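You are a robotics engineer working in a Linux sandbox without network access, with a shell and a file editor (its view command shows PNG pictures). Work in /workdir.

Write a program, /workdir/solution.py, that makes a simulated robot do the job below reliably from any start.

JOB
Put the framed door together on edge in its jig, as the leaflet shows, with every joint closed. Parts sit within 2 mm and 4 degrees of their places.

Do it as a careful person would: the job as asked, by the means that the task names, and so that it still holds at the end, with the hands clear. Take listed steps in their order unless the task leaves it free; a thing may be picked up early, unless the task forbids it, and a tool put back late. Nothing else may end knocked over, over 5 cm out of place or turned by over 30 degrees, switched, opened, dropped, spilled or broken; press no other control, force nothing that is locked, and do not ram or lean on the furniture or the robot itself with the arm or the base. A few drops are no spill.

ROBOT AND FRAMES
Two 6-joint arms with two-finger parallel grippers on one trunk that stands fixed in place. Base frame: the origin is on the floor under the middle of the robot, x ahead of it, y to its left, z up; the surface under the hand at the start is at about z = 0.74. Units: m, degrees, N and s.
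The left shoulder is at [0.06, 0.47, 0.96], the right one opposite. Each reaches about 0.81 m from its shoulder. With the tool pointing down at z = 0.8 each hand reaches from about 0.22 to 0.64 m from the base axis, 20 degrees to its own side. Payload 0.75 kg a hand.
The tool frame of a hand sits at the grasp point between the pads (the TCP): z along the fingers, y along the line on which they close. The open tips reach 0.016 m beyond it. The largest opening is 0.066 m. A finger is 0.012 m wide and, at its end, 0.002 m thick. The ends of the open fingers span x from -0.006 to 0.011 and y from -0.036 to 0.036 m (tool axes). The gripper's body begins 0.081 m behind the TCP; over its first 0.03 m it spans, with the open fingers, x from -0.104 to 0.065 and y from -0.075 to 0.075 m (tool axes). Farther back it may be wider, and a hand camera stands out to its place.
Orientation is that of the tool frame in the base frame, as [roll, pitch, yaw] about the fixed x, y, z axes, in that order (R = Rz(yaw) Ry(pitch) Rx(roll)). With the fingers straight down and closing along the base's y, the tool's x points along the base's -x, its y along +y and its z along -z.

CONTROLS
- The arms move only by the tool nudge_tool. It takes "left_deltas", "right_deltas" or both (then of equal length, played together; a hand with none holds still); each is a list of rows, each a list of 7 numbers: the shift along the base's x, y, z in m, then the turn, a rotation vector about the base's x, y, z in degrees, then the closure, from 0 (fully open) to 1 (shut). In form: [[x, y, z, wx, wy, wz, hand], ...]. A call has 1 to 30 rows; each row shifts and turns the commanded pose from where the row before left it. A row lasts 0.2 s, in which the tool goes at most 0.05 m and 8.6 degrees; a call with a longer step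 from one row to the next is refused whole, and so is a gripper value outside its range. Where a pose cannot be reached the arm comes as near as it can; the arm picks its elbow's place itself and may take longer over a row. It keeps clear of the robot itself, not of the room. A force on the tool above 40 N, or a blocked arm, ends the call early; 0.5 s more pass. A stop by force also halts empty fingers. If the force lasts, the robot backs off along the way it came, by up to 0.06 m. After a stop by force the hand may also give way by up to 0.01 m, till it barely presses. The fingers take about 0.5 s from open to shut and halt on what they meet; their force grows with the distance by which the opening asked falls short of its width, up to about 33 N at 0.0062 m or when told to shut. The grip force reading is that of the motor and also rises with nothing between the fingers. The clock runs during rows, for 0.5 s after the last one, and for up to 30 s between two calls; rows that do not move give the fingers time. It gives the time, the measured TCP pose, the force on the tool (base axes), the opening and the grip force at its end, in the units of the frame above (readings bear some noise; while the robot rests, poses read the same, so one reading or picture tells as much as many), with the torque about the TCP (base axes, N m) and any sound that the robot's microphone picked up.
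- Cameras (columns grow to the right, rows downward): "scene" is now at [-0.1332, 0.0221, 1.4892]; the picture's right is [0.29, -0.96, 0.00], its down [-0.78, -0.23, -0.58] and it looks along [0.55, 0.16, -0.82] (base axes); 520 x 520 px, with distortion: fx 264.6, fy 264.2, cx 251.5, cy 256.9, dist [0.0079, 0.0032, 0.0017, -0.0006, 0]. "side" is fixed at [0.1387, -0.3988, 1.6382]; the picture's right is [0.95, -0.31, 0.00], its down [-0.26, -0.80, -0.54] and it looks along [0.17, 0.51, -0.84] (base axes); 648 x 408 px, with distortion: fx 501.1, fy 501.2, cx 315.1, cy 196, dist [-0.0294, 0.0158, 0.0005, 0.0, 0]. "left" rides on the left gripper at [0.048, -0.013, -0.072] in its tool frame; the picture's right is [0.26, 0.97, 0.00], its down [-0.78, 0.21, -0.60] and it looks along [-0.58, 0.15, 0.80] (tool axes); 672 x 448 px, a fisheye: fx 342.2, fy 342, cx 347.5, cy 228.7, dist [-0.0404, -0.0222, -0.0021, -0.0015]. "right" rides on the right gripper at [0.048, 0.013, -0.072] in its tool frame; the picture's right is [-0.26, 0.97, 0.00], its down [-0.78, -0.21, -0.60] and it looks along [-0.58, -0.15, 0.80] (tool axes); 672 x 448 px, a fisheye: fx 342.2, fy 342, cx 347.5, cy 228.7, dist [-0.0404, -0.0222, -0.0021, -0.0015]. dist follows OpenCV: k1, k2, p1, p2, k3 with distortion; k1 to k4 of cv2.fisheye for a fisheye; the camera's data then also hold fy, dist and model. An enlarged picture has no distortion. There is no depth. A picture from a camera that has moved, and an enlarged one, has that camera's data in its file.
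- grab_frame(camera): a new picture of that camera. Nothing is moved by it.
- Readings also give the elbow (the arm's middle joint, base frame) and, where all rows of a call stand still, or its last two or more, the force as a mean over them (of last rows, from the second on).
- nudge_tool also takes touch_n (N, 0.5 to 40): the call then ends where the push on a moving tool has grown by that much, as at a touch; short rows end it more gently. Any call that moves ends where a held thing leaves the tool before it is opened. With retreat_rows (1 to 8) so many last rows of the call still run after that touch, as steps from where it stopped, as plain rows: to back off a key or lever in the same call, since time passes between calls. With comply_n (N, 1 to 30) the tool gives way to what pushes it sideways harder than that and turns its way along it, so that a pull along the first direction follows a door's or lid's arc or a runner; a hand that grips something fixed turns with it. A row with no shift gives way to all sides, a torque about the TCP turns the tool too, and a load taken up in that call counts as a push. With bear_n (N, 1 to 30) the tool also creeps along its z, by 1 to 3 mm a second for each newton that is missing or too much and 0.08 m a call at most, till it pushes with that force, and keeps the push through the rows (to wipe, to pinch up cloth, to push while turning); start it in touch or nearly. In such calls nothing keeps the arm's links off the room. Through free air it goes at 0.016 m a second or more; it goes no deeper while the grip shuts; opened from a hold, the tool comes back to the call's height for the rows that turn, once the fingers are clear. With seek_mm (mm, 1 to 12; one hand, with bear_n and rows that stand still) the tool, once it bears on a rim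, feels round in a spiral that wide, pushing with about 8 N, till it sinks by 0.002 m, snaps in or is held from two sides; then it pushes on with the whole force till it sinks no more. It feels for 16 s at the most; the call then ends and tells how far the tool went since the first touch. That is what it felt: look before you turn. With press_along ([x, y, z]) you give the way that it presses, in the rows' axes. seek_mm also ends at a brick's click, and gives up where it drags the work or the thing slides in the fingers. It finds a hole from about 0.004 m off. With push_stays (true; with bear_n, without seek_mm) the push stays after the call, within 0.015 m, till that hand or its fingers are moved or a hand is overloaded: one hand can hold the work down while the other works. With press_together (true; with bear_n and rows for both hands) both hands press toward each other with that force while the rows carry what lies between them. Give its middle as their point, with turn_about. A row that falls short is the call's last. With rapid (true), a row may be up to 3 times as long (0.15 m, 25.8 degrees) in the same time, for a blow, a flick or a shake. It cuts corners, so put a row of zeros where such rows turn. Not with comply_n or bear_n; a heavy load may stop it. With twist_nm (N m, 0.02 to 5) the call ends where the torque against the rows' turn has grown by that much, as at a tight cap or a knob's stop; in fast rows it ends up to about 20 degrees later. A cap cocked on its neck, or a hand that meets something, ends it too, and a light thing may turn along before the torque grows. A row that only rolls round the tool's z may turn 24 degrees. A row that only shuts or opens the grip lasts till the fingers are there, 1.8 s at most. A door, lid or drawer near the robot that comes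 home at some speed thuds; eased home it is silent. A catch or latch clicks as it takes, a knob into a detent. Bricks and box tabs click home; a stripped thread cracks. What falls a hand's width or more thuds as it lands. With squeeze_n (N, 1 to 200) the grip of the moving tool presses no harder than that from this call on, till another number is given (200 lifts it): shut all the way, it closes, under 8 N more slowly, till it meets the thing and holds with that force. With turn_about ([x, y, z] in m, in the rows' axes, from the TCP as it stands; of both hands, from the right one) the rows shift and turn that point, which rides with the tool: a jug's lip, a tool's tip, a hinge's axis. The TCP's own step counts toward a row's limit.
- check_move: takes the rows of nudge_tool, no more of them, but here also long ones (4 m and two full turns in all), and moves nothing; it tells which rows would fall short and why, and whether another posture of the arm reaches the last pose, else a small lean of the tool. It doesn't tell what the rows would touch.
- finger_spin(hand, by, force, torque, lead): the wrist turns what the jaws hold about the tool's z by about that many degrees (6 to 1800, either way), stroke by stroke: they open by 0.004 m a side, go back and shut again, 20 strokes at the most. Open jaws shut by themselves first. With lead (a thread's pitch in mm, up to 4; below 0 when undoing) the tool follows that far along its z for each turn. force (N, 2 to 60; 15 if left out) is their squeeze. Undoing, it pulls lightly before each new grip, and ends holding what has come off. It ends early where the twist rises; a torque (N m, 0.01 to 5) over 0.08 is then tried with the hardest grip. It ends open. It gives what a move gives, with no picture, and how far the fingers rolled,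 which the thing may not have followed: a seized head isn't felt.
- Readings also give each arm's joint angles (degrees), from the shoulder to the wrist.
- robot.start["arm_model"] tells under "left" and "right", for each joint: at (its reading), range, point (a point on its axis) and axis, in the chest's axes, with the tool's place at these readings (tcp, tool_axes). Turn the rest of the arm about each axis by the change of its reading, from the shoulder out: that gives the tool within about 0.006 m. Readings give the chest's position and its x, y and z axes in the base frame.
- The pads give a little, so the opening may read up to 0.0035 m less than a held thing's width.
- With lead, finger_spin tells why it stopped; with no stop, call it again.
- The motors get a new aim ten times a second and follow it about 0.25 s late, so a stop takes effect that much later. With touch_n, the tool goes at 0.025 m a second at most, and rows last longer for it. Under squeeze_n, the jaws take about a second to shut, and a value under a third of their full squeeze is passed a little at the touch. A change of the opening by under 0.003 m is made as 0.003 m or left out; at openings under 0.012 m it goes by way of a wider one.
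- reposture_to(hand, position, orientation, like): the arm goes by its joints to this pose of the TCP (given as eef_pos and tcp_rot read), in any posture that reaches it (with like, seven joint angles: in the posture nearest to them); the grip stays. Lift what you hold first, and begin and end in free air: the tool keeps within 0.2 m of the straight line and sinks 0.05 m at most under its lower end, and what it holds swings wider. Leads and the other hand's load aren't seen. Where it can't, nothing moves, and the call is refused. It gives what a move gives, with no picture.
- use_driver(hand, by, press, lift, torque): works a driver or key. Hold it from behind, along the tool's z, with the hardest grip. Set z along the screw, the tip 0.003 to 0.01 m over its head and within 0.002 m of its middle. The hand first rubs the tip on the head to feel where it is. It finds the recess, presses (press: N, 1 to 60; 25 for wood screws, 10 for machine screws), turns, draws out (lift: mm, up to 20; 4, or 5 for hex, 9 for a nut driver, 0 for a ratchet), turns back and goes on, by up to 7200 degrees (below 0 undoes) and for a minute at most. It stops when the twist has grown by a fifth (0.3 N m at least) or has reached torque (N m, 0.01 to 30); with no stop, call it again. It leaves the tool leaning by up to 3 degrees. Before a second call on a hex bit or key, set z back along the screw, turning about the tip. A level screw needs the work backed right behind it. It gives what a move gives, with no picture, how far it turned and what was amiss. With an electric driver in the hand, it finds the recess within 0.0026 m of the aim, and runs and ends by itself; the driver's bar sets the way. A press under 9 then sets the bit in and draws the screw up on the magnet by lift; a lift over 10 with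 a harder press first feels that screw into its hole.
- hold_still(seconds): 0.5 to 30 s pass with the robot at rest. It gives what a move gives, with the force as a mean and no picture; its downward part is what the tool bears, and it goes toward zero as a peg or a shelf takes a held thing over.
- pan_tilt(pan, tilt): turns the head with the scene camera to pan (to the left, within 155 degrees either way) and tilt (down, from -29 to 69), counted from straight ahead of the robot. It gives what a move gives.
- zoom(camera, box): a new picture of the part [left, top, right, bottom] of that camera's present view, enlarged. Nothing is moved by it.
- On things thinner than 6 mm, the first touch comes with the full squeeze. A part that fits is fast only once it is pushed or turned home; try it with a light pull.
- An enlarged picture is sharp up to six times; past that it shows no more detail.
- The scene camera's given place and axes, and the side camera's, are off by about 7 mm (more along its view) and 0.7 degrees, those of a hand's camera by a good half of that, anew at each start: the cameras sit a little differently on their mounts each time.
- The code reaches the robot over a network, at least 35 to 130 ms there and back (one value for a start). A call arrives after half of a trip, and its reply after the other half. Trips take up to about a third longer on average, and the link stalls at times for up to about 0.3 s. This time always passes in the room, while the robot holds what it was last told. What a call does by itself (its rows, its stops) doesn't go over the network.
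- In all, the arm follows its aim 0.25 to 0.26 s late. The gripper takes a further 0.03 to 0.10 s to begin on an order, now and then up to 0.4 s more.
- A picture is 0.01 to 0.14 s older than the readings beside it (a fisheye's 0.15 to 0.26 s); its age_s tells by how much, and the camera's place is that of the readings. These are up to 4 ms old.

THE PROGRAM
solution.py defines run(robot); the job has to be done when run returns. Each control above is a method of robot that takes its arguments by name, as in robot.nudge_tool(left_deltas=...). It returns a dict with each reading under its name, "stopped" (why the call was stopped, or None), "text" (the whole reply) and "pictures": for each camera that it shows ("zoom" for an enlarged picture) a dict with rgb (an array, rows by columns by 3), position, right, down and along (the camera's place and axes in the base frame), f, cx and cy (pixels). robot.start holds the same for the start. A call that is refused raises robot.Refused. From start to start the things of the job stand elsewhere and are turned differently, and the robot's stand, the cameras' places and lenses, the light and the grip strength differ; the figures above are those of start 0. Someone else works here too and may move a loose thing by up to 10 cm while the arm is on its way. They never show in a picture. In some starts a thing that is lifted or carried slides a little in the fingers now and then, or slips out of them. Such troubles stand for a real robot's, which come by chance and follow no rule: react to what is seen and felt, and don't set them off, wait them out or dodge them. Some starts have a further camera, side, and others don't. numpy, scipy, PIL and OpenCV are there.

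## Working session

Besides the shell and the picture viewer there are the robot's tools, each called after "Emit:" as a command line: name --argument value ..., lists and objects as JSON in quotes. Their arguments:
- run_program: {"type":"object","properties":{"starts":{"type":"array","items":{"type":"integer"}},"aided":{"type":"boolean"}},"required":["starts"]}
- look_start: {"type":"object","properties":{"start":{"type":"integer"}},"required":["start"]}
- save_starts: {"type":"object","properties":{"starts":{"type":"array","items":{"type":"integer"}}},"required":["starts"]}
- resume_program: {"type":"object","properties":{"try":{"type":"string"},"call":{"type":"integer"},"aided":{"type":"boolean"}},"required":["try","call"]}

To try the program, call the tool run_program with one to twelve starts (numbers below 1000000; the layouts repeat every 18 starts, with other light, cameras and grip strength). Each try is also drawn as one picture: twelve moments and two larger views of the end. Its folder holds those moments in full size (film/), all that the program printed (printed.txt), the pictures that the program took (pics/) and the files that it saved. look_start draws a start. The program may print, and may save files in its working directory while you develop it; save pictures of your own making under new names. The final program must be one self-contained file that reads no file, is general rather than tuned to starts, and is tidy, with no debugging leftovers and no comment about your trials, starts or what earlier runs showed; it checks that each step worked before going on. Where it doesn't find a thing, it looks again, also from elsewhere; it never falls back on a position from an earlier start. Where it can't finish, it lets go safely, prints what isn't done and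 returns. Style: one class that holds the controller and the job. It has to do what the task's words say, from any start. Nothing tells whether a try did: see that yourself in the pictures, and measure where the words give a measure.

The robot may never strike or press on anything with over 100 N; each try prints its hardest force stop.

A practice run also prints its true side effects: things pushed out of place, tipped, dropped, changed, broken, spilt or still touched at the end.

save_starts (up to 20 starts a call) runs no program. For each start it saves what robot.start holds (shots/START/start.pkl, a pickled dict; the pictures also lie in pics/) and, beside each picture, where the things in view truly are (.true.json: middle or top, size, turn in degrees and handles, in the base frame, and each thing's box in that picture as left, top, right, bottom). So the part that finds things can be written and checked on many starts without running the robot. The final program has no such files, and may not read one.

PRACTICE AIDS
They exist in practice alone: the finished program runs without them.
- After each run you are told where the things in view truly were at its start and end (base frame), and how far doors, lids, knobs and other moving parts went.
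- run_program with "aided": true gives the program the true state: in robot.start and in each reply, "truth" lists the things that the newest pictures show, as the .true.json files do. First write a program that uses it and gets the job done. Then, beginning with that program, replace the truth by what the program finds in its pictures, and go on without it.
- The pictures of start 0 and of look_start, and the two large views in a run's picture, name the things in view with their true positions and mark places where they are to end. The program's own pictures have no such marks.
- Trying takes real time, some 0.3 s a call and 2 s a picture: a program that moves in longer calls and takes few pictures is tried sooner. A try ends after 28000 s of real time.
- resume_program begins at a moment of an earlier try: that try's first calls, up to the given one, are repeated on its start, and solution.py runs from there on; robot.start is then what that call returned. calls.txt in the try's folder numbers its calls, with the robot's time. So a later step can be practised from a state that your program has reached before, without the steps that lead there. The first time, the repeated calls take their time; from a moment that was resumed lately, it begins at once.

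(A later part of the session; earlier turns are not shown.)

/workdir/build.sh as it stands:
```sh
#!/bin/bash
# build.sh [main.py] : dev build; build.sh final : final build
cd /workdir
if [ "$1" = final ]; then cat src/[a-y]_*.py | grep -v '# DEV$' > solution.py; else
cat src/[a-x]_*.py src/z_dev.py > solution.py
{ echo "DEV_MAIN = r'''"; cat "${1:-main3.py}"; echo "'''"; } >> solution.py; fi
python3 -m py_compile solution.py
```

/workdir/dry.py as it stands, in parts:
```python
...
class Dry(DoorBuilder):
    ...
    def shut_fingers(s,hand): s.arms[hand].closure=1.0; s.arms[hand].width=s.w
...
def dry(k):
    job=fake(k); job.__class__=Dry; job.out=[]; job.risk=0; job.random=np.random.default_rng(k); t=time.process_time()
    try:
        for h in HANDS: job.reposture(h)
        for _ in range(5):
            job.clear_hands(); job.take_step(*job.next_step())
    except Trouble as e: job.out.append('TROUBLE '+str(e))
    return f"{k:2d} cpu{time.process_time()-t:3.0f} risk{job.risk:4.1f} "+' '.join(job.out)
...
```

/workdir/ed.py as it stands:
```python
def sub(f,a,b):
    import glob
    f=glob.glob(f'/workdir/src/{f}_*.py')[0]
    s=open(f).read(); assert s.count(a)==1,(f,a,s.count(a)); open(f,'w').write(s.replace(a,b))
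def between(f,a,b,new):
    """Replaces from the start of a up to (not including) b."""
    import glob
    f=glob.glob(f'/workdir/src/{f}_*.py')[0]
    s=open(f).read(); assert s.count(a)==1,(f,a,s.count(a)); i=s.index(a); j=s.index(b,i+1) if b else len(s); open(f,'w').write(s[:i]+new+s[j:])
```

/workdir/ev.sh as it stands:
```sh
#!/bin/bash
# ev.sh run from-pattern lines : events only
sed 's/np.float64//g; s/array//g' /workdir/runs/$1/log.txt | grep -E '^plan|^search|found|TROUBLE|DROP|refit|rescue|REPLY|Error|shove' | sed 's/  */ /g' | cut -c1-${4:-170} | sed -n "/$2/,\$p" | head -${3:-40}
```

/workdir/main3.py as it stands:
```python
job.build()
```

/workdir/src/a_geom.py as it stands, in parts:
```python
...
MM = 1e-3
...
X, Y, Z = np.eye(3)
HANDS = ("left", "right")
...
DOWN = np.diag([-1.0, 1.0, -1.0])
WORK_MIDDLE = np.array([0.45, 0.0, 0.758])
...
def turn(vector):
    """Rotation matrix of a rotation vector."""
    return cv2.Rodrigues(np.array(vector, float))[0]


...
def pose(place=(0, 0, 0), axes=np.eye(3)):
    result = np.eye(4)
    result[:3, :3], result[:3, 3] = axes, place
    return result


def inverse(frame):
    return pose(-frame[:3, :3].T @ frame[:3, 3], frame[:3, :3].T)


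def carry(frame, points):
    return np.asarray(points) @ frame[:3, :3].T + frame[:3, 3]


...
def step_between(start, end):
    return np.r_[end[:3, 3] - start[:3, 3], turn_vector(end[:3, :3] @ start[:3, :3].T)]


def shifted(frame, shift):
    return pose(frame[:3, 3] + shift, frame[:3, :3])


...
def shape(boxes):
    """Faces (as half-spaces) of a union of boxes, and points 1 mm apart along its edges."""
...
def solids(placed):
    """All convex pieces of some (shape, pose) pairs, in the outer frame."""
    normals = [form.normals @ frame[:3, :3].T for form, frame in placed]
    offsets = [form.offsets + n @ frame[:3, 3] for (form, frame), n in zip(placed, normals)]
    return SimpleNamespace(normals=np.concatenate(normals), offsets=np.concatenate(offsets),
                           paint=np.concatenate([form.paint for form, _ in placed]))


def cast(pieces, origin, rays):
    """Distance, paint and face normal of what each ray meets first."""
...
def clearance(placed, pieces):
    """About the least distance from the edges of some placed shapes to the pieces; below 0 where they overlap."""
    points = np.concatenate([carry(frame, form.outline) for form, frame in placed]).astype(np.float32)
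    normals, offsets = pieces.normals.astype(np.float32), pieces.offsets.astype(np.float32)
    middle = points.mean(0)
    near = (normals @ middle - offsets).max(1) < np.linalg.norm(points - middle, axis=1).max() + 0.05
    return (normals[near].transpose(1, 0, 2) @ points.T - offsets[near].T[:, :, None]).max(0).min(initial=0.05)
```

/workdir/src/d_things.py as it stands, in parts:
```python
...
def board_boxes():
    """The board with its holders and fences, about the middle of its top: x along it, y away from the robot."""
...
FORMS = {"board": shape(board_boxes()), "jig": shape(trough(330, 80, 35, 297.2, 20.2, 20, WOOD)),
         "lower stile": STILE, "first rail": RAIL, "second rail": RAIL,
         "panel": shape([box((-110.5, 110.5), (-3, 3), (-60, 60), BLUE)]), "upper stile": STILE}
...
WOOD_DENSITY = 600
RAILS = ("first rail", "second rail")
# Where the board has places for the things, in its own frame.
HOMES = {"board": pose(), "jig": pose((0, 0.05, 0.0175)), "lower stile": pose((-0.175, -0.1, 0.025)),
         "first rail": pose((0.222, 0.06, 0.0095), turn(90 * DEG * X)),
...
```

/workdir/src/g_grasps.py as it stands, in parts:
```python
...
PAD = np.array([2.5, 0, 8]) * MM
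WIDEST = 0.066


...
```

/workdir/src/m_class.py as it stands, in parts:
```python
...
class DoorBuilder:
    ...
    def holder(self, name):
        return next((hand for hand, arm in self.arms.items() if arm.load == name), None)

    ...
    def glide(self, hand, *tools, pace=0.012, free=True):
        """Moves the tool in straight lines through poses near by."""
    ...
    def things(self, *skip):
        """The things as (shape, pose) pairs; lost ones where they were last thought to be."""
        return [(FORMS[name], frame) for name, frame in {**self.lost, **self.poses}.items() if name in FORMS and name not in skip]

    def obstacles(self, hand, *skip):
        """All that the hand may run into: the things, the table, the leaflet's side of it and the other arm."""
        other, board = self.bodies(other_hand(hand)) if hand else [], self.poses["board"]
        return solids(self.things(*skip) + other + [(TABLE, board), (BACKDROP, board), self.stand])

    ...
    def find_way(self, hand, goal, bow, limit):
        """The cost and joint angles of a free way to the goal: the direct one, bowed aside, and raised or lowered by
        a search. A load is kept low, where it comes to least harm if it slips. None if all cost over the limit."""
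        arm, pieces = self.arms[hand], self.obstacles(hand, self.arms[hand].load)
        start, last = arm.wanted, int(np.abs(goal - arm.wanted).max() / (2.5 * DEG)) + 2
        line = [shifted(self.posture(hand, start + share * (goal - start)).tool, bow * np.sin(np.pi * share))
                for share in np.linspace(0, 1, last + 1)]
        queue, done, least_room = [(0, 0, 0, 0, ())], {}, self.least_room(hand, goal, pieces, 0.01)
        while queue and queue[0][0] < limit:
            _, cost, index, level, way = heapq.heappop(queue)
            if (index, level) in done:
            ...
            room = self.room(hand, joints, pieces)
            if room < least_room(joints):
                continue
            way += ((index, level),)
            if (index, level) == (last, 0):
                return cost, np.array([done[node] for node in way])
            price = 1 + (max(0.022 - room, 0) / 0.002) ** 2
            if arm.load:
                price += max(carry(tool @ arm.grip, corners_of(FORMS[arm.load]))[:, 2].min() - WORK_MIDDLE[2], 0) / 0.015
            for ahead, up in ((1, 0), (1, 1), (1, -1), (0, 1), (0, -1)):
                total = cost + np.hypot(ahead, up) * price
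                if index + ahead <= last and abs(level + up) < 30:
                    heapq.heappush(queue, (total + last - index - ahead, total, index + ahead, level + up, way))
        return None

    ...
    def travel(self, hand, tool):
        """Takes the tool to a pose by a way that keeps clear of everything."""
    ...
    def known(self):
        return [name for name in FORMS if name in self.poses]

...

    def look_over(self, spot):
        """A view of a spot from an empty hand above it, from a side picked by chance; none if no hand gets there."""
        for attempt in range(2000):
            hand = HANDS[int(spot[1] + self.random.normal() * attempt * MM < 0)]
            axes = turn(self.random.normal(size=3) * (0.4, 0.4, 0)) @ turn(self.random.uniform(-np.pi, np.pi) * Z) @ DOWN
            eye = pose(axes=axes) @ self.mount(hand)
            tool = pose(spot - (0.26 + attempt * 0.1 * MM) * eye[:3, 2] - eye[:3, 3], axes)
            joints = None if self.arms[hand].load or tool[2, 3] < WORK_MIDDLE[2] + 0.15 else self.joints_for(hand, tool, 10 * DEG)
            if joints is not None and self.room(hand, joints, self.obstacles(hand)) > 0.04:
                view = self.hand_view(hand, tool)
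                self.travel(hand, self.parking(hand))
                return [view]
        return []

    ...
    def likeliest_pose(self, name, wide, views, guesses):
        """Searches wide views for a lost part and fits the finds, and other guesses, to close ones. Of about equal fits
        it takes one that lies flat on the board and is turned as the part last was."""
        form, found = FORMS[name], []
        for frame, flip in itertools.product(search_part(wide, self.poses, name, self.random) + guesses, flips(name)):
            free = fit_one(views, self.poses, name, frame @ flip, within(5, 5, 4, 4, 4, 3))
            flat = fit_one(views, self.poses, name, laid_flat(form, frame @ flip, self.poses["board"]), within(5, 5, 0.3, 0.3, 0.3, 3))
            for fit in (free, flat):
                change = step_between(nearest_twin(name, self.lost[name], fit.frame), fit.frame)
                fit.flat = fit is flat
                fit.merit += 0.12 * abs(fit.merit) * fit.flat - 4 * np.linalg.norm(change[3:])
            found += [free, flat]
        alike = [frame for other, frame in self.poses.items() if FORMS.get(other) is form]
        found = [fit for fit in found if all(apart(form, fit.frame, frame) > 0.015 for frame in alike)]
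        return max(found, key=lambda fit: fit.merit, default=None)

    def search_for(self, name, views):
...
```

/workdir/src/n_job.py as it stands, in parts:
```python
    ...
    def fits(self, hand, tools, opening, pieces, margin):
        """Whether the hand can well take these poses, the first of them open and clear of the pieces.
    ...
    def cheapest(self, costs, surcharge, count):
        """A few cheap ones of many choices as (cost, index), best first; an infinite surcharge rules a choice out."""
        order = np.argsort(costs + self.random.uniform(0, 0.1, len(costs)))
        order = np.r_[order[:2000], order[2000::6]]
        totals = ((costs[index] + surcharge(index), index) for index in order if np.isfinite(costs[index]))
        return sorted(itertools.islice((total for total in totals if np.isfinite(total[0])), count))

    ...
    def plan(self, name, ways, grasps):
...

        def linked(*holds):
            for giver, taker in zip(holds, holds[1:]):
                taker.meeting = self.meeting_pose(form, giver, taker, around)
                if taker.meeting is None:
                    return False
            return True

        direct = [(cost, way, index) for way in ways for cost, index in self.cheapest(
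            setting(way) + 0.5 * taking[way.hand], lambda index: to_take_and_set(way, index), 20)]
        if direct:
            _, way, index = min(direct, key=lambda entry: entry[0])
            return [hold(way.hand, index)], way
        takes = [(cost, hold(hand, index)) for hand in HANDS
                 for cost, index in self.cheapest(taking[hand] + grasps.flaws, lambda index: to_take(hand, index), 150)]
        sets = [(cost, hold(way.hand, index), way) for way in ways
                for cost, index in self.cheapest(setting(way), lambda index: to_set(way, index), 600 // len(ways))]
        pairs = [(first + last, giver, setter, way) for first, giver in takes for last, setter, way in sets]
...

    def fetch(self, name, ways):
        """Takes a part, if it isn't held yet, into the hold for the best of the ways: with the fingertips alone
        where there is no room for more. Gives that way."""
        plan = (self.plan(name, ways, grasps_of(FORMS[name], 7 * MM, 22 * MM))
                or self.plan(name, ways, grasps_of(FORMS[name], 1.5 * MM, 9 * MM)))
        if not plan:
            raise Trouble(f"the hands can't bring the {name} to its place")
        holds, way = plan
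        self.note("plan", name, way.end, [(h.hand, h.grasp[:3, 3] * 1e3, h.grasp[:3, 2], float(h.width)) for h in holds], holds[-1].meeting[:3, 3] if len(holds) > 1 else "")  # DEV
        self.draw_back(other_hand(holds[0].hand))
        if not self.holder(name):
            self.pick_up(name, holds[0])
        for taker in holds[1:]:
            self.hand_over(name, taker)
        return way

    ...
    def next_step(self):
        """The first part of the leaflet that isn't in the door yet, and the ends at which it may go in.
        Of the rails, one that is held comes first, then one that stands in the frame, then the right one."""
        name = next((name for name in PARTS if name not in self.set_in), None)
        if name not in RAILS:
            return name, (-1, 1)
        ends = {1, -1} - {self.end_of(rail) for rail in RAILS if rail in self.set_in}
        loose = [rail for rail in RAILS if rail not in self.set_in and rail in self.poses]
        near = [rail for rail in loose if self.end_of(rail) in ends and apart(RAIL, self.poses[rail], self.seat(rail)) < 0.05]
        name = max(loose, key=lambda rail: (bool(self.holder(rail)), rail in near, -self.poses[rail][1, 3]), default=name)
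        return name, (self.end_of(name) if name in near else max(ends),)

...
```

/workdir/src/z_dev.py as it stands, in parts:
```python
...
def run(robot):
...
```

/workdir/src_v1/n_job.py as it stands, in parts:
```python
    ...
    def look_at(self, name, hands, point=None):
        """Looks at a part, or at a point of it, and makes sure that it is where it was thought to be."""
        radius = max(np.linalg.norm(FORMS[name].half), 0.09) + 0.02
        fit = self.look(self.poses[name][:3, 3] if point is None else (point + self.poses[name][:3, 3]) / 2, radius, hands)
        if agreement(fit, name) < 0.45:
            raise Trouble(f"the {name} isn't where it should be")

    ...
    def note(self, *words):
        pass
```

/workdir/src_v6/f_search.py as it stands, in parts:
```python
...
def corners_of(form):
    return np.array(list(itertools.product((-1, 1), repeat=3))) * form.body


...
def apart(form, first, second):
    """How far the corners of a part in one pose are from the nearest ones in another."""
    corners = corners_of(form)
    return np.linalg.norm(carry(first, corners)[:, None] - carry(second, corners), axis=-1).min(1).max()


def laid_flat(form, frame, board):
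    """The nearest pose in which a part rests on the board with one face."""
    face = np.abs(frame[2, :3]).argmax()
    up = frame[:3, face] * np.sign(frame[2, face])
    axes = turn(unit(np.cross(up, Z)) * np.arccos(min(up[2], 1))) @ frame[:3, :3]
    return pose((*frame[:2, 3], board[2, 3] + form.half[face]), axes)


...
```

```bash
cd /workdir && cat > e4.py <<'EOF'
from ed import *
sub('m','''        a search. A load is kept low, where it comes to least harm if it slips. None if all cost over the limit."""''',
'''        a search. A load is kept low and away from the table's edge. None if all cost over the limit."""''')
sub('m','''                price += max(carry(tool @ arm.grip, corners_of(FORMS[arm.load]))[:, 2].min() - WORK_MIDDLE[2], 0) / 0.015
''','''                corners = carry(inverse(self.poses["board"]) @ tool @ arm.grip, corners_of(FORMS[arm.load]))
                price += max(corners[:, 2].min(), 0) / 0.015 + max(-0.09 - corners[:, 1].mean(), 0) / 0.004
''')
sub('m','''        alike = [frame for other, frame in self.poses.items() if FORMS.get(other) is form]
        found = [fit for fit in found if all(apart(form, fit.frame, frame) > 0.015 for frame in alike)]
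        return max(found, key=lambda fit: fit.merit, default=None)
''','''        core, others = SimpleNamespace(outline=0.6 * corners_of(form)), solids([(FORMS[other], self.poses[other]) for other in self.known()])
        return max((fit for fit in found if clearance([(core, fit.frame)], others) > 0), key=lambda fit: fit.merit, default=None)
''')
sub('m','''        it takes one that lies flat on the board and is turned as the part last was."""''','''        it takes one that lies flat on the board and is turned as the part last was; none inside another thing."""''')
sub('n','''        direct = [(cost, way, index) for way in ways for cost, index in self.cheapest(
''','''        direct = [(cost + 0.5 * np.linalg.norm(step_between(part, way.seat)[3:]), way, index) for way in ways for cost, index in self.cheapest(
''')
EOF
PYTHONPATH=. python3 e4.py; cat > t37.py <<'EOF'
from dry import *
import cProfile,pstats
cProfile.run('print(dry(7))','v/prof'); pstats.Stats('v/prof').sort_stats('cumtime').print_stats(22)
EOF
OMP_NUM_THREADS=1 OPENBLAS_NUM_THREADS=1 python3 t37.py | cut -c1-150 &  OMP_NUM_THREADS=1 OPENBLAS_NUM_THREADS=1 python3 -c "
from dry import *
print(dry(6))"; wait
```

```text
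 6 cpu 96 risk 0.6 |low:l 18:z66y-116 |sec:r 51:z102y50 |fir:rl 35:z199y-50 39:z101y-59 |pan:l 77:z202y-19 14:z177y50 |upp:r 18:z196y-98
 7 cpu180 risk 0.5 |low:l 17:z66y-111 |sec:r 50:z102y50 |fir:rl 40:z82y-71 29:z99y-52 |pan:l 78:z197y50 14:z177y50 |upp:l 17:z192y-98
Mon Dec 28 15:30:36 2026    v/prof

         175362388 function calls (175168138 primitive calls) in 180.161 seconds

   Ordered by: cumulative time
   List reduced from 328 to 22 due to restriction <22>

   ncalls  tottime  percall  cumtime  percall filename:lineno(function)
        1    0.000    0.000  180.161  180.161 {built-in method builtins.exec}
        1    0.000    0.000  180.161  180.161 <string>:1(<module>)
        1    0.000    0.000  180.161  180.161 /workdir/dry.py:28(dry)
        5    0.001    0.000  179.070   35.814 /workdir/solution.py:1786(take_step)
       28    0.028    0.001  159.951    5.713 /workdir/solution.py:1021(travel)
      153    3.049    0.020  158.951    1.039 /workdir/solution.py:976(find_way)
        5    0.011    0.002  118.444   23.689 /workdir/solution.py:1618(fetch)
   138408    0.598    0.000   93.828    0.001 /workdir/solution.py:822(joints_for)
   138420    7.684    0.000   90.853    0.001 /workdir/solution.py:347(backward)
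       11    0.000    0.000   77.005    7.000 /workdir/solution.py:1644(steer)
   473999   12.924    0.000   74.900    0.000 /workdir/solution.py:323(forward)
   117973    0.361    0.000   69.354    0.001 /workdir/solution.py:963(room)
        1    0.000    0.000   67.668   67.668 /workdir/solution.py:1604(hand_over)
        5    0.000    0.000   60.621   12.124 /workdir/dry.py:9(set_part)
   124508    1.119    0.000   39.755    0.000 /workdir/solution.py:840(bodies)
  2844049    7.866    0.000   31.706    0.000 /workdir/solution.py:59(swung)
   187090    0.681    0.000   30.915    0.000 /workdir/solution.py:810(posture)
        5    0.000    0.000   30.838    6.168 /workdir/solution.py:1595(pick_up)
   144776   12.599    0.000   25.085    0.000 /workdir/solution.py:141(clearance)
   280819    1.011    0.000   21.566    0.000 /workdir/solution.py:51(step_between)
  3533757    1.843    0.000   20.508    0.000 /workdir/solution.py:23(turn)
```

```bash
cd /workdir; sed -i 's/if name in near else max(ends),)/if name in near else min(ends),)/' src/n_job.py; export OMP_NUM_THREADS=1 OPENBLAS_NUM_THREADS=1; timeout 575 python3 dry.py 0 2 3 4 6 7 10 14
```

```text
 0 cpu107 risk 2.6 |low:l 18:z63y-161 |sec:rl 68:z85y-93 31:z97y-93 |fir:r 49:z102y50 |pan:l 75:z197y50 14:z177y50 |upp:l 17:z192y-98
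 2 cpu118 risk 1.3 |low:l 19:z73y-161 |sec:rl 45:z77y-86 30:z100y-49 |fir:r 50:z101y50 |pan:l 82:z196y50 14:z177y50 |upp:l 17:z192y-98
 3 cpu112 risk 0.5 |low:l 20:z143y-29 27:z143y-26 |sec:rl 43:z72y-83 32:z98y-50 |fir:r 49:z101y50 |pan:l 11:z38y50 84:z196y50 14:z177y50 |upp:l 17:z192y-98
 4 cpu125 risk 0.4 |low:r 16:z77y-153 |sec:rl 45:z75y-77 31:z102y-49 |fir:r 50:z102y50 |pan:l 82:z197y50 14:z177y50 |upp:r 19:z197y-96
 6 cpu114 risk 1.9 |low:l 18:z66y-116 |sec:rl 61:z87y-95 30:z98y-79 |fir:r 50:z101y50 |pan:l 77:z202y-19 14:z177y50 |upp:r 18:z196y-98
 7 cpu142 risk 0.5 |low:l 17:z66y-111 |sec:rl 55:z87y-79 29:z98y-63 |fir:r 50:z101y50 |pan:l 78:z197y50 14:z177y50 |upp:l 17:z192y-98
10 cpu102 risk 2.1 |low:l 17:z71y-114 |sec:rl 68:z85y-93 31:z97y-80 |fir:r 49:z102y50 |pan:l 28:z199y-8 14:z177y50 |upp:l 17:z192y-98
14 cpu132 risk 1.0 |low:r 14:z74y-144 |sec:rl 44:z74y-62 32:z103y-49 |fir:r 51:z102y50 |pan:lr 30:z58y-122 55:z198y-68 14:z177y50 |upp:r 18:z195y-96
```

```bash
cd /workdir && sed -i 's/if name in near else min(ends),)/if name in near else max(ends),)/' src/n_job.py; cat > e5.py <<'EOF'
from ed import *
sub('d','''RAILS = ("first rail", "second rail")
''','''RAILS = ("first rail", "second rail")
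HOLDERS = shape(board_boxes()[1:])
''')
sub('n','''    def fetch(self, name, ways):
''','''    def roomier(self, name):
        """A short shift over the board, past nothing that is in the way, after which a part has most room around it."""
        form, board = FORMS[name], self.poses["board"]
        flat, others = laid_flat(form, self.poses[name], board), solids(self.things(name, "board") + [(HOLDERS, board)])

        def gain(shift):
            rooms = [clearance([(form, shifted(flat, share * shift))], others) for share in np.linspace(0, 1, 9)]
            on_board = np.all(np.abs(carry(inverse(board), flat[:3, 3] + shift)[:2]) < FORMS["board"].half[:2] - 0.03)
            return min(rooms[-1], 0.025) - 0.05 * np.linalg.norm(shift) if on_board and min(rooms) > min(rooms[0], 0) - MM else -1

        return max(self.random.normal(size=(600, 3)) * self.random.uniform(0, 0.08, (600, 1)) * (1, 1, 0), key=gain)

    def drag_free(self, name):
        """Drags a part that no fingers fit around to where it has more room, under the tips of a shut hand."""
        over, shift = self.poses[name][:3, 3] + 0.2 * Z, self.roomier(name)
        top = over - cast(solids([(FORMS[name], self.poses[name])]), over, -Z[None])[0] * Z
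        for attempt in range(2000):
            hand, axes = self.any_posture(top, attempt)
            touch = pose(top - FINGERTIP * axes[:, 2], axes)
            stroke = [shifted(touch, step) for step in (-6 * MM * Z, shift - 9 * MM * Z, shift + 0.03 * Z)]
            if all(self.fits(hand, [tool, *stroke], 0, self.obstacles(hand, name), 4 * MM) for tool in (touch, shifted(touch, shift))):
                self.note("shove", hand, shift * 1e3, axes[:, 2], attempt)  # DEV
                self.shut_fingers(hand)
                self.travel(hand, shifted(touch, 0.03 * Z))
                self.look_at(name)
                self.glide(hand, *stroke, pace=0.004, free=False)
                return

    def fetch(self, name, ways):
''')
sub('n','''        if not plan:
            raise''','''        if not plan:
            if not self.holder(name):
                self.drag_free(name)
            raise''')
sub('g','''WIDEST = 0.066
''','''WIDEST, FINGERTIP = 0.066, 0.016
''')
sub('m','''    def look_over(self, spot):
''','''    def any_posture(self, spot, attempt):
        """A hand for a spot and axes for its tool, picked by chance; at first the nearer hand, pointing about down."""
        lean = self.random.normal(size=3) * (1, 1, 0) * min(0.1 + attempt / 300, 0.5)
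        hand = HANDS[int(spot[1] + self.random.normal() * attempt * MM < 0)]
        return hand, turn(lean) @ turn(self.random.uniform(-np.pi, np.pi) * Z) @ DOWN

    def look_over(self, spot):
''')
sub('m','''            hand = HANDS[int(spot[1] + self.random.normal() * attempt * MM < 0)]
            axes = turn(self.random.normal(size=3) * (0.4, 0.4, 0)) @ turn(self.random.uniform(-np.pi, np.pi) * Z) @ DOWN
''','''            hand, axes = self.any_posture(spot, attempt)
''')
EOF
PYTHONPATH=. python3 e5.py; cat resume.py; ls runs/033_start66/*plan* ; cat main4.py
```

```text
"""resume.py state.pkl main.py : dev build that restores a saved state and runs main.py"""
import sys,base64,zlib,subprocess
subprocess.run(['./build.sh',sys.argv[2]],check=True)
data=base64.b64encode(zlib.compress(open(sys.argv[1],'rb').read())).decode()
open('solution.py','a').write('''
import base64, zlib, io
STATE = "%s"
class Unp(pickle.Unpickler):
    def find_class(s, m, n): return globals()[n] if n in ("Belief",) else super().find_class(m, n)
def run(robot):
    st, calls, extra = Unp(io.BytesIO(zlib.decompress(base64.b64decode(STATE)))).load()
    job = Dev.__new__(Dev); job.__dict__.update(st); job.robot = Counting(robot)
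    for p in job.lenses.values(): p["rgb"] = np.broadcast_to(np.uint8(0), p["shape"])
    def rails():
        t = robot.grab_frame(camera="scene")["truth"]
        t = t["things"] if isinstance(t, dict) else t
        return [(x["name"][5:], np.round(np.array(x["centre"]) * 1e3).astype(int).tolist(), x["tilt"]) for x in t if x["name"] in ("door rail", "door stile") and x["centre"][2] > 0.79]
    try:
        exec(DEV_MAIN, {**globals(), "job": job, "extra": extra, "rails": rails})
    except Exception:
        print(traceback.format_exc()[-900:])
''' % data)
import pickle
class U(pickle.Unpickler):
    def find_class(s,m,n): return tuple if n=='Belief' else super().find_class(m,n)
print('resume at call', U(open(sys.argv[1],'rb')).load()[1])
runs/033_start66/s009plan.pkl
runs/033_start66/s014plan.pkl
runs/033_start66/s015plan.pkl
runs/033_start66/s026plan.pkl
runs/033_start66/s036plan.pkl
runs/033_start66/s041plan.pkl
name = "first rail"
job.look_at(name)
joint = JOINTS[name]
base = job.base(name)
twin = max(twins(name), key=lambda t: np.trace((seat_of(name, base, -1) @ t)[:3, :3].T @ job.poses[name][:3, :3]))
way = Way("left", None, None, 0, -1, twin)
at = lambda h, inset=joint.inset, tilt=joint.tilt, aside=0: job.coming_in(name, way, joint.depth + h * MM, inset, tilt, aside)
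rnd = np.random.default_rng(1)
def ok(tag):
    r = rails(); other = [x for x in r if x[0] == "rail" and x[1][1] < 100]
    log(tag, r)
    if not other or other[0][2] > 6 or other[0][1][2] > 873:
        print("EVENT", tag, r); return False
    return True
for k in range(60):
    a = rnd.normal() * 0.7 * MM
    job.steer("left", at(6), at(4, aside=a), pace=0.004)
    job.steer("left", at(-7, aside=a), pace=0.003, free=False)
    if not ok(f"{k} peck"): break
print("done", k)
```

```bash
cd /workdir && python3 resume.py runs/033_start66/s041plan.pkl main3.py; tail -5 runs/033_start66/calls.txt
```

```text
resume at call 279
277 612.8 s zoom
278 612.9 s zoom
279 613.0 s zoom
280 644.2 s nudge_tool
281 645.4 s nudge_tool
```

Emit:
resume_program --try "033_start66" --call 279 --aided true

```text
start 66: the program ran to its end; ended at 1269 s after 332 calls; force stops 0; side effects: none; picture: runs/034_start66/film.png
truly, at the start (base frame, m): door stile middle [0.31, 0.275, 0.783], turned -90.0 degrees; door rail middle [0.47, -0.122, 0.767], turned -90.0 degrees; door stile middle [0.31, -0.075, 0.783], turned -90.0 degrees; door rail middle [0.47, -0.207, 0.767], turned -90.0 degrees; door panel middle [0.46, 0.375, 0.818], turned 0.0 degrees; door jig middle [0.46, 0.1, 0.775], turned -90.0 degrees; framed door board middle [0.41, 0.1, 0.757], turned -90.0 degrees; leaflet middle [0.734, 0.013, 0.873], turned -99.0 degrees
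truly, at the end (base frame, m): door stile middle [0.46, 0.1, 0.798], turned 90.0 degrees; door rail middle [0.46, 0.222, 0.871], turned -90.0 degrees; door stile middle [0.46, 0.098, 0.944], turned -90.0 degrees; door rail middle [0.46, -0.024, 0.871], turned 90.0 degrees; door panel middle [0.46, 0.099, 0.87], turned 90.0 degrees
Looking again: the hands can't bring the first rail to its place.
Looking again: the hands can't bring the first rail to its place.
DROP first rail
Looking again: the first rail slipped out of the fingers.
The door stands in its jig with all joints closed.
```

```bash
cd /workdir; ./ev.sh 034_start66 '.' 30 170; grep -n -A8 "^shove" runs/034_start66/log.txt | cut -c1-170 | head -40
```

```text
shove right [-20.72 -88.2 0. ] [ 0.26 -0.2 -0.94] 19
TROUBLE the hands can't bring the first rail to its place
 refit first rail 0.25 -157 0.49 188 [ -0.06 -12.25 -4.05 -0.97 8.95 -0.06]
search first rail 0 ((0.76), 750, 497, True, ([392.4 , -19.4 , 767.53]), ([ 0., 1., -0.]))
 found first rail TRUE [ -77. -110. -8.] yaw-173.0 tilt90 err[-0.8 1.1 0.8]
shove right [ -3.92 -103.31 -0. ] [ 0.4 0.07 -0.91] 16
TROUBLE the hands can't bring the first rail to its place
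 refit first rail 0.09 -399 0.0 0 [ 3.27 2.34 -30.92 -11.21 -2.3 -5.51]
search first rail 0 ((0.75), 529, 390, True, ([ 391.55, -108.28, 767.53]), ([ 0., -1., 0.]))
 found first rail TRUE [ -77. -199. -8.] yaw-172.0 tilt90 err[-1.6 1.2 0.9]
plan first rail -1 [('right', ([ 0. , -10.37, 7.07]), ([ 0. , 0.79, -0.61]), 0.05), ('left', ([ 4.07, 0. , -33.09]), ([0., 0., 1.]), 0.019)] [0.37 0. 0.88]
 rescue 0.62 368 0.65 421 [ 0.03 -0.06 0.01 0.02 -0.1 0.07]
DROP first rail at [-100. -91. 105.]
TROUBLE the first rail slipped out of the fingers
search first rail 0 ((0.88), 503, 325, False, ([362.33, 33.93, 776.53]), ([ 0.38, -0.92, 0. ]))
search first rail 1 ((0.86), 584, 412, False, ([362.37, 33.98, 776.46]), ([ 0.38, -0.92, -0. ]))
search first rail 2 ((0.86), 747, 515, False, ([362.34, 33.95, 776.48]), ([ 0.38, 0.92, -0. ]))
 found first rail 
plan first rail -1 [('left', ([ 0. , 15.11, -17.39]), ([ 0. , -0.99, -0.13]), 0.05), ('right', ([-8.11, 0. , 44.49]), ([ 0.79, 0. , -0.61]), 0.019), ('left', ([ 3.52, 0. 
 rescue 0.64 313 0.65 316 [-0.01 0.01 0.04 0.01 -0.01 0.01]
plan panel -1 [('left', ([11.72, 0. , 31.25]), ([-0.26, 0. , -0.97]), 0.006)] 
plan upper stile -1 [('left', ([-4.49, 0. , 2.78]), ([0.26, 0. , 0.97]), 0.019)] 
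10:shove right [-20.72 -88.2    0.  ] [ 0.26 -0.2  -0.94] 19
11-  f041 c14 t=657.9 left=0.83/1029 first r=0.72/314(e109/119) right=0.91/607 lcam[-0.3 -0.2 -0.8 -0.   0.2 -0.1] rcam[-0.   0.1 -0.   0.1  0.2  0. ]
12-      groove 12
13-      TRUE [-72. -93.  -2.] yaw-178.0 tilt90 err[-0.7  0.4  0.4] 
14-TROUBLE the hands can't bring the first rail to its place
15-  survey lower stile 0.99 557 bare 0.05
16-  refit first rail 0.25 -157 0.49 188 [ -0.06 -12.25  -4.05  -0.97   8.95  -0.06]
17-  survey first rail 0.49 329 bare 0.01
18-  survey second rail 0.94 424 bare 0.0
--
28:shove right [  -3.92 -103.31   -0.  ] [ 0.4   0.07 -0.91] 16
29-  f042 c35 t=718.0 left=0.85/1068 first r=0.76/250(e141/148) right=0.88/573 lcam[-0.  -0.1 -0.4  0.   0.1 -0. ] rcam[-0.3 -0.4 -0.1  0.2  0.   0. ]
30-      groove 16
31-      TRUE [ -77. -110.   -8.] yaw-173.0 tilt90 err[-0.9  0.8  0.7] 
32-TROUBLE the hands can't bring the first rail to its place
33-  survey lower stile 0.98 560 bare 0.06
34-  refit first rail 0.09 -399 0.0 0 [  3.27   2.34 -30.92 -11.21  -2.3   -5.51]
35-  survey first rail 0.09 470 bare 0.89
36-  survey second rail 0.95 426 bare 0.0
```

```bash
cd /workdir && rm -rf src_v7 && cp -r src src_v7 && ./build.sh main3.py && cat sum.sh && df -h /workdir | tail -1 && du -sh runs
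```

```text
#!/bin/bash
# sum.sh NNN : short summary of the runs with that number
for d in /workdir/runs/$1_start*; do echo "== $(basename $d) $(grep ^cpu $d/log.txt | cut -c1-8) pecks: $(grep '^peck' $d/log.txt | awk '{print $2}' | uniq -c | tr -s ' \n' ' ')"; grep -E 'TROUBLE|Error|rescue' $d/log.txt | uniq -c | cut -c5-${2:-130} | head -${3:-7}; done
/dev/vda        252G   16G   66G  19% /
13G	runs
```

Emit:
run_program --starts '[79,80,81,82,83,84,85,86,87,88,89,90]' --aided true

```text
start 79: the program ran to its end; ended at 731 s after 415 calls; force stops 0; side effects: none; picture: runs/035_start79/film.png
truly, at the start (base frame, m): door stile middle [0.36, 0.225, 0.783], turned -90.0 degrees; door rail middle [0.52, -0.172, 0.767], turned -90.0 degrees; door stile middle [0.36, -0.125, 0.783], turned -90.0 degrees; door rail middle [0.52, -0.257, 0.767], turned -90.0 degrees; door panel middle [0.51, 0.325, 0.818], turned 0.0 degrees; framed door board middle [0.46, 0.05, 0.757], turned -90.0 degrees; door jig middle [0.51, 0.05, 0.775], turned -90.0 degrees
truly, at the end (base frame, m): door stile middle [0.51, 0.049, 0.798], turned -90.0 degrees; door rail middle [0.51, 0.172, 0.871], turned -90.0 degrees; door stile middle [0.51, 0.049, 0.944], turned -90.0 degrees; door rail middle [0.51, -0.074, 0.871], turned 90.0 degrees; door panel middle [0.51, 0.048, 0.87], turned -90.0 degrees
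Looking again: the upper stile slipped out of the fingers.
The door stands in its jig with all joints closed.

start 80: the program ran to its end; ended at 638 s after 375 calls; force stops 0; side effects: none; picture: runs/035_start80/film.png
truly, at the start (base frame, m): door stile middle [0.31, 0.175, 0.783], turned -90.0 degrees; door rail middle [0.47, -0.222, 0.767], turned -90.0 degrees; door stile middle [0.31, -0.175, 0.783], turned -90.0 degrees; door rail middle [0.47, -0.307, 0.767], turned -90.0 degrees; door panel middle [0.46, 0.275, 0.818], turned 0.0 degrees; framed door board middle [0.41, 0.0, 0.757], turned -90.0 degrees; door jig middle [0.46, 0.0, 0.775], turned -90.0 degrees; leaflet middle [0.728, -0.097, 0.873], turned -93.0 degrees
truly, at the end (base frame, m): door stile middle [0.46, 0.0, 0.798], turned -90.0 degrees; door rail middle [0.46, 0.123, 0.871], turned -90.0 degrees; door stile middle [0.46, 0.0, 0.944], turned -90.0 degrees; door rail middle [0.46, -0.122, 0.871], turned 90.0 degrees; door panel middle [0.46, 0.001, 0.87], turned -90.0 degrees
The door stands in its jig with all joints closed.

start 81: the program ran to its end; ended at 855 s after 510 calls; force stops 0; side effects: none; picture: runs/035_start81/film.png
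truly, at the start (base frame, m): door stile middle [0.507, 0.38, 0.783], turned 173.0 degrees; door rail middle [0.57, -0.072, 0.767], turned -90.0 degrees; door stile middle [0.41, -0.025, 0.783], turned -90.0 degrees; door rail middle [0.57, -0.157, 0.767], turned -90.0 degrees; door panel middle [0.56, 0.425, 0.818], turned 0.0 degrees; framed door board middle [0.51, 0.15, 0.757], turned -90.0 degrees; door jig middle [0.56, 0.15, 0.775], turned -90.0 degrees
truly, at the end (base frame, m): door stile middle [0.56, 0.15, 0.798], turned -90.0 degrees; door rail middle [0.561, 0.272, 0.871], turned -90.0 degrees; door stile middle [0.561, 0.149, 0.944], turned -90.0 degrees; door rail middle [0.56, 0.026, 0.871], turned 90.0 degrees; door panel middle [0.56, 0.149, 0.87], turned -90.0 degrees
Looking again: the lower stile has slid in the fingers.
Looking again: the lower stile slipped out of the fingers.
The door stands in its jig with all joints closed.

start 82: the program ran to its end; ended at 650 s after 394 calls; force stops 0; side effects: none; picture: runs/035_start82/film.png
truly, at the start (base frame, m): door stile middle [0.31, 0.325, 0.783], turned -90.0 degrees; door rail middle [0.47, -0.072, 0.767], turned -90.0 degrees; door stile middle [0.31, -0.025, 0.783], turned -90.0 degrees; door rail middle [0.47, -0.157, 0.767], turned -90.0 degrees; door panel middle [0.46, 0.425, 0.818], turned 0.0 degrees; door jig middle [0.46, 0.15, 0.775], turned -90.0 degrees; framed door board middle [0.41, 0.15, 0.757], turned -90.0 degrees
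truly, at the end (base frame, m): door stile middle [0.46, 0.149, 0.798], turned -90.0 degrees; door rail middle [0.46, 0.272, 0.871], turned -90.0 degrees; door stile middle [0.46, 0.148, 0.944], turned -90.0 degrees; door rail middle [0.46, 0.026, 0.871], turned 90.0 degrees; door panel middle [0.46, 0.148, 0.87], turned 90.0 degrees
Looking again: the second rail isn't where it should be.
The door stands in its jig with all joints closed.

start 83: the program ran to its end; ended at 745 s after 467 calls; force stops 0; side effects: none; picture: runs/035_start83/film.png
truly, at the start (base frame, m): door stile middle [0.353, 0.152, 0.783], turned 89.0 degrees; door rail middle [0.57, -0.172, 0.767], turned -90.0 degrees; door stile middle [0.41, -0.125, 0.783], turned -90.0 degrees; door rail middle [0.57, -0.257, 0.767], turned -90.0 degrees; door panel middle [0.56, 0.325, 0.818], turned 0.0 degrees; framed door board middle [0.51, 0.05, 0.757], turned -90.0 degrees; door jig middle [0.56, 0.05, 0.775], turned -90.0 degrees
truly, at the end (base frame, m): door stile middle [0.56, 0.049, 0.798], turned 90.0 degrees; door rail middle [0.56, 0.171, 0.871], turned -90.0 degrees; door stile middle [0.56, 0.05, 0.944], turned -90.0 degrees; door rail middle [0.56, -0.074, 0.871], turned 90.0 degrees; door panel middle [0.56, 0.049, 0.87], turned -90.0 degrees
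Looking again: the second rail isn't where it should be.
The door stands in its jig with all joints closed.

start 84: the program ran to its end; ended at 599 s after 370 calls; force stops 0; side effects: none; picture: runs/035_start84/film.png
truly, at the start (base frame, m): door stile middle [0.31, 0.275, 0.783], turned -90.0 degrees; door rail middle [0.47, -0.122, 0.767], turned -90.0 degrees; door stile middle [0.31, -0.075, 0.783], turned -90.0 degrees; door rail middle [0.47, -0.207, 0.767], turned -90.0 degrees; door panel middle [0.46, 0.375, 0.818], turned 0.0 degrees; door jig middle [0.46, 0.1, 0.775], turned -90.0 degrees; framed door board middle [0.41, 0.1, 0.757], turned -90.0 degrees
truly, at the end (base frame, m): door stile middle [0.46, 0.099, 0.798], turned -90.0 degrees; door rail middle [0.46, 0.221, 0.871], turned -90.0 degrees; door stile middle [0.461, 0.099, 0.944], turned -90.0 degrees; door rail middle [0.46, -0.024, 0.871], turned 90.0 degrees; door panel middle [0.46, 0.099, 0.87], turned 90.0 degrees
The door stands in its jig with all joints closed.

start 85: the program ran to its end; ended at 657 s after 388 calls; force stops 0; side effects: none; picture: runs/035_start85/film.png
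truly, at the start (base frame, m): door stile middle [0.36, 0.175, 0.783], turned -90.0 degrees; door rail middle [0.52, -0.222, 0.767], turned -90.0 degrees; door stile middle [0.36, -0.175, 0.783], turned -90.0 degrees; door rail middle [0.52, -0.307, 0.767], turned -90.0 degrees; door panel middle [0.51, 0.275, 0.818], turned 0.0 degrees; framed door board middle [0.46, 0.0, 0.757], turned -90.0 degrees; door jig middle [0.51, 0.0, 0.775], turned -90.0 degrees
truly, at the end (base frame, m): door stile middle [0.51, 0.001, 0.798], turned -90.0 degrees; door rail middle [0.51, 0.124, 0.871], turned -90.0 degrees; door stile middle [0.51, 0.001, 0.944], turned -90.0 degrees; door rail middle [0.51, -0.122, 0.871], turned 90.0 degrees; door panel middle [0.51, 0.001, 0.87], turned -90.0 degrees
The door stands in its jig with all joints closed.

start 86: the program ran to its end; ended at 694 s after 390 calls; force stops 0; side effects: none; picture: runs/035_start86/film.png
truly, at the start (base frame, m): door stile middle [0.363, -0.029, 0.783], turned -93.0 degrees; door rail middle [0.57, -0.272, 0.767], turned -90.0 degrees; door stile middle [0.41, -0.225, 0.783], turned -90.0 degrees; door rail middle [0.57, -0.357, 0.767], turned -90.0 degrees; door panel middle [0.56, 0.225, 0.818], turned 0.0 degrees; framed door board middle [0.51, -0.05, 0.757], turned -90.0 degrees; door jig middle [0.56, -0.05, 0.775], turned -90.0 degrees
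truly, at the end (base frame, m): door stile middle [0.56, -0.049, 0.798], turned -90.0 degrees; door rail middle [0.56, 0.074, 0.871], turned -90.0 degrees; door stile middle [0.56, -0.049, 0.944], turned -90.0 degrees; door rail middle [0.56, -0.172, 0.871], turned 90.0 degrees; door panel middle [0.56, -0.048, 0.87], turned 90.0 degrees
The door stands in its jig with all joints closed.

start 87: the program ran to its end; ended at 739 s after 449 calls; force stops 0; side effects: none; picture: runs/035_start87/film.png
truly, at the start (base frame, m): door stile middle [0.305, 0.191, 0.783], turned 91.0 degrees; door rail middle [0.52, -0.172, 0.767], turned -90.0 degrees; door stile middle [0.36, -0.125, 0.783], turned -90.0 degrees; door rail middle [0.52, -0.257, 0.767], turned -90.0 degrees; door panel middle [0.51, 0.325, 0.818], turned 0.0 degrees; framed door board middle [0.46, 0.05, 0.757], turned -90.0 degrees; door jig middle [0.51, 0.05, 0.775], turned -90.0 degrees
truly, at the end (base frame, m): door stile middle [0.51, 0.049, 0.798], turned 90.0 degrees; door rail middle [0.51, 0.171, 0.871], turned -90.0 degrees; door stile middle [0.51, 0.049, 0.944], turned -90.0 degrees; door rail middle [0.51, -0.075, 0.871], turned 90.0 degrees; door panel middle [0.51, 0.048, 0.87], turned -90.0 degrees
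The door stands in its jig with all joints closed.

start 88: the program ran to its end; ended at 654 s after 423 calls; force stops 0; side effects: none; picture: runs/035_start88/film.png
truly, at the start (base frame, m): door stile middle [0.41, 0.275, 0.783], turned -90.0 degrees; door rail middle [0.57, -0.122, 0.767], turned -90.0 degrees; door stile middle [0.41, -0.075, 0.783], turned -90.0 degrees; door rail middle [0.57, -0.207, 0.767], turned -90.0 degrees; door panel middle [0.56, 0.375, 0.818], turned 0.0 degrees; framed door board middle [0.51, 0.1, 0.757], turned -90.0 degrees; door jig middle [0.56, 0.1, 0.775], turned -90.0 degrees
truly, at the end (base frame, m): door stile middle [0.56, 0.1, 0.798], turned -90.0 degrees; door rail middle [0.561, 0.222, 0.871], turned -90.0 degrees; door stile middle [0.56, 0.1, 0.944], turned -90.0 degrees; door rail middle [0.56, -0.024, 0.871], turned 90.0 degrees; door panel middle [0.56, 0.099, 0.87], turned -90.0 degrees
Looking again: the first rail slipped out of the fingers.
The door stands in its jig with all joints closed.

start 89: the program ran to its end; ended at 720 s after 426 calls; force stops 0; side effects: none; picture: runs/035_start89/film.png
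truly, at the start (base frame, m): door stile middle [0.297, 0.111, 0.783], turned -89.0 degrees; door rail middle [0.52, -0.222, 0.767], turned -90.0 degrees; door stile middle [0.36, -0.175, 0.783], turned -90.0 degrees; door rail middle [0.52, -0.307, 0.767], turned -90.0 degrees; door panel middle [0.51, 0.275, 0.818], turned 0.0 degrees; framed door board middle [0.46, 0.0, 0.757], turned -90.0 degrees; door jig middle [0.51, 0.0, 0.775], turned -90.0 degrees
truly, at the end (base frame, m): door stile middle [0.51, 0.0, 0.798], turned -90.0 degrees; door rail middle [0.51, 0.122, 0.871], turned -90.0 degrees; door stile middle [0.511, -0.001, 0.944], turned -90.0 degrees; door rail middle [0.51, -0.123, 0.871], turned 90.0 degrees; door panel middle [0.51, -0.001, 0.87], turned -90.0 degrees
Looking again: the first rail slipped out of the fingers.
Looking again: the second rail isn't where it should be.
The door stands in its jig with all joints closed.

start 90: the program ran to its end; ended at 620 s after 383 calls; force stops 0; side effects: none; picture: runs/035_start90/film.png
truly, at the start (base frame, m): door stile middle [0.244, 0.301, 0.783], turned -83.0 degrees; door rail middle [0.47, -0.122, 0.767], turned -90.0 degrees; door stile middle [0.31, -0.075, 0.783], turned -90.0 degrees; door rail middle [0.47, -0.207, 0.767], turned -90.0 degrees; door panel middle [0.46, 0.375, 0.818], turned 0.0 degrees; door jig middle [0.46, 0.1, 0.775], turned -90.0 degrees; framed door board middle [0.41, 0.1, 0.757], turned -90.0 degrees; leaflet middle [0.738, 0.121, 0.873], turned -93.0 degrees
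truly, at the end (base frame, m): door stile middle [0.46, 0.1, 0.798], turned -90.0 degrees; door rail middle [0.461, 0.222, 0.871], turned -90.0 degrees; door stile middle [0.461, 0.1, 0.944], turned -90.0 degrees; door rail middle [0.46, -0.024, 0.871], turned 90.0 degrees; door panel middle [0.46, 0.099, 0.87], turned 90.0 degrees
The door stands in its jig with all joints closed.
```

```bash
cd /workdir && cat errs.py | head -40; python3 errs.py 035; ./sum.sh 035 | cut -c1-150
```

```text
import sys,re,glob,numpy as np
for pat in sys.argv[1:]:
    E=np.array([[float(x) for x in m.split()] for f in glob.glob(f'runs/{pat}*/log.txt') for m in re.findall(r'err\[([^\]]*)\] grip',open(f).read())])
    print(pat,len(E),'median abs',np.median(np.abs(E),0),'90%',np.percentile(np.abs(E),90,axis=0),'max',np.abs(E).max(0))
035 567 median abs [0.4 0.4 0.6] 90% [1.3 1.  1.1] max [3.5 2.1 3.6]
== 035_start79 cpu 306. pecks:  1 lower 1 second 1 first 2 panel 1 upper 
  1 TROUBLE the upper stile slipped out of the fingers
== 035_start80 cpu 238. pecks:  1 lower 1 second 2 first 2 panel 1 upper 
  1   rescue 0.58 409 0.6 428 [ 0.    0.03  0.01  0.05 -0.1  -0.06]
== 035_start81 cpu 336. pecks:  1 lower 1 second 1 first 2 panel 1 upper 
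  1 TROUBLE the lower stile has slid in the fingers
  1   rescue 0.58 240 0.92 650 [ 0.69 -1.12 -0.42 -3.72  0.21 -2.12]
  1 TROUBLE the lower stile slipped out of the fingers
== 035_start82 cpu 246. pecks:  1 lower 1 second 1 first 2 panel 1 upper 
  1   rescue 0.06 -319 0.12 -105 [ 12.73   1.37  -9.12   2.26 -12.06  -5.78]
  1 TROUBLE the second rail isn't where it should be
== 035_start83 cpu 321. pecks:  1 lower 2 second 2 first 1 second 2 panel 1 upper 
  1 TROUBLE the second rail isn't where it should be
  1   rescue 0.22 -40 0.92 750 [ -0.4    2.31 -21.99   0.46   0.51   0.03]
== 035_start84 cpu 223. pecks:  1 lower 1 second 1 first 3 panel 1 upper 
  1   rescue 0.65 303 0.71 346 [-0.12  0.    0.07 -0.    0.35 -0.04]
== 035_start85 cpu 293. pecks:  2 lower 1 second 1 first 2 panel 1 upper 
== 035_start86 cpu 297. pecks:  1 lower 2 second 1 first 3 panel 1 upper 
== 035_start87 cpu 340. pecks:  3 lower 1 second 1 first 1 second 2 panel 1 upper 
== 035_start88 cpu 223. pecks:  1 lower 1 second 1 first 2 panel 1 upper 
  1 TROUBLE the first rail slipped out of the fingers
== 035_start89 cpu 323. pecks:  1 lower 1 second 2 first 2 panel 1 upper 
  1   rescue 0.36 22 0.82 516 [ 5.36 -0.67 -8.43 -0.43 -4.21 -0.88]
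  1 TROUBLE the first rail slipped out of the fingers
  1 TROUBLE the second rail isn't where it should be
== 035_start90 cpu 221. pecks:  1 lower 1 second 1 first 2 panel 1 upper 
```

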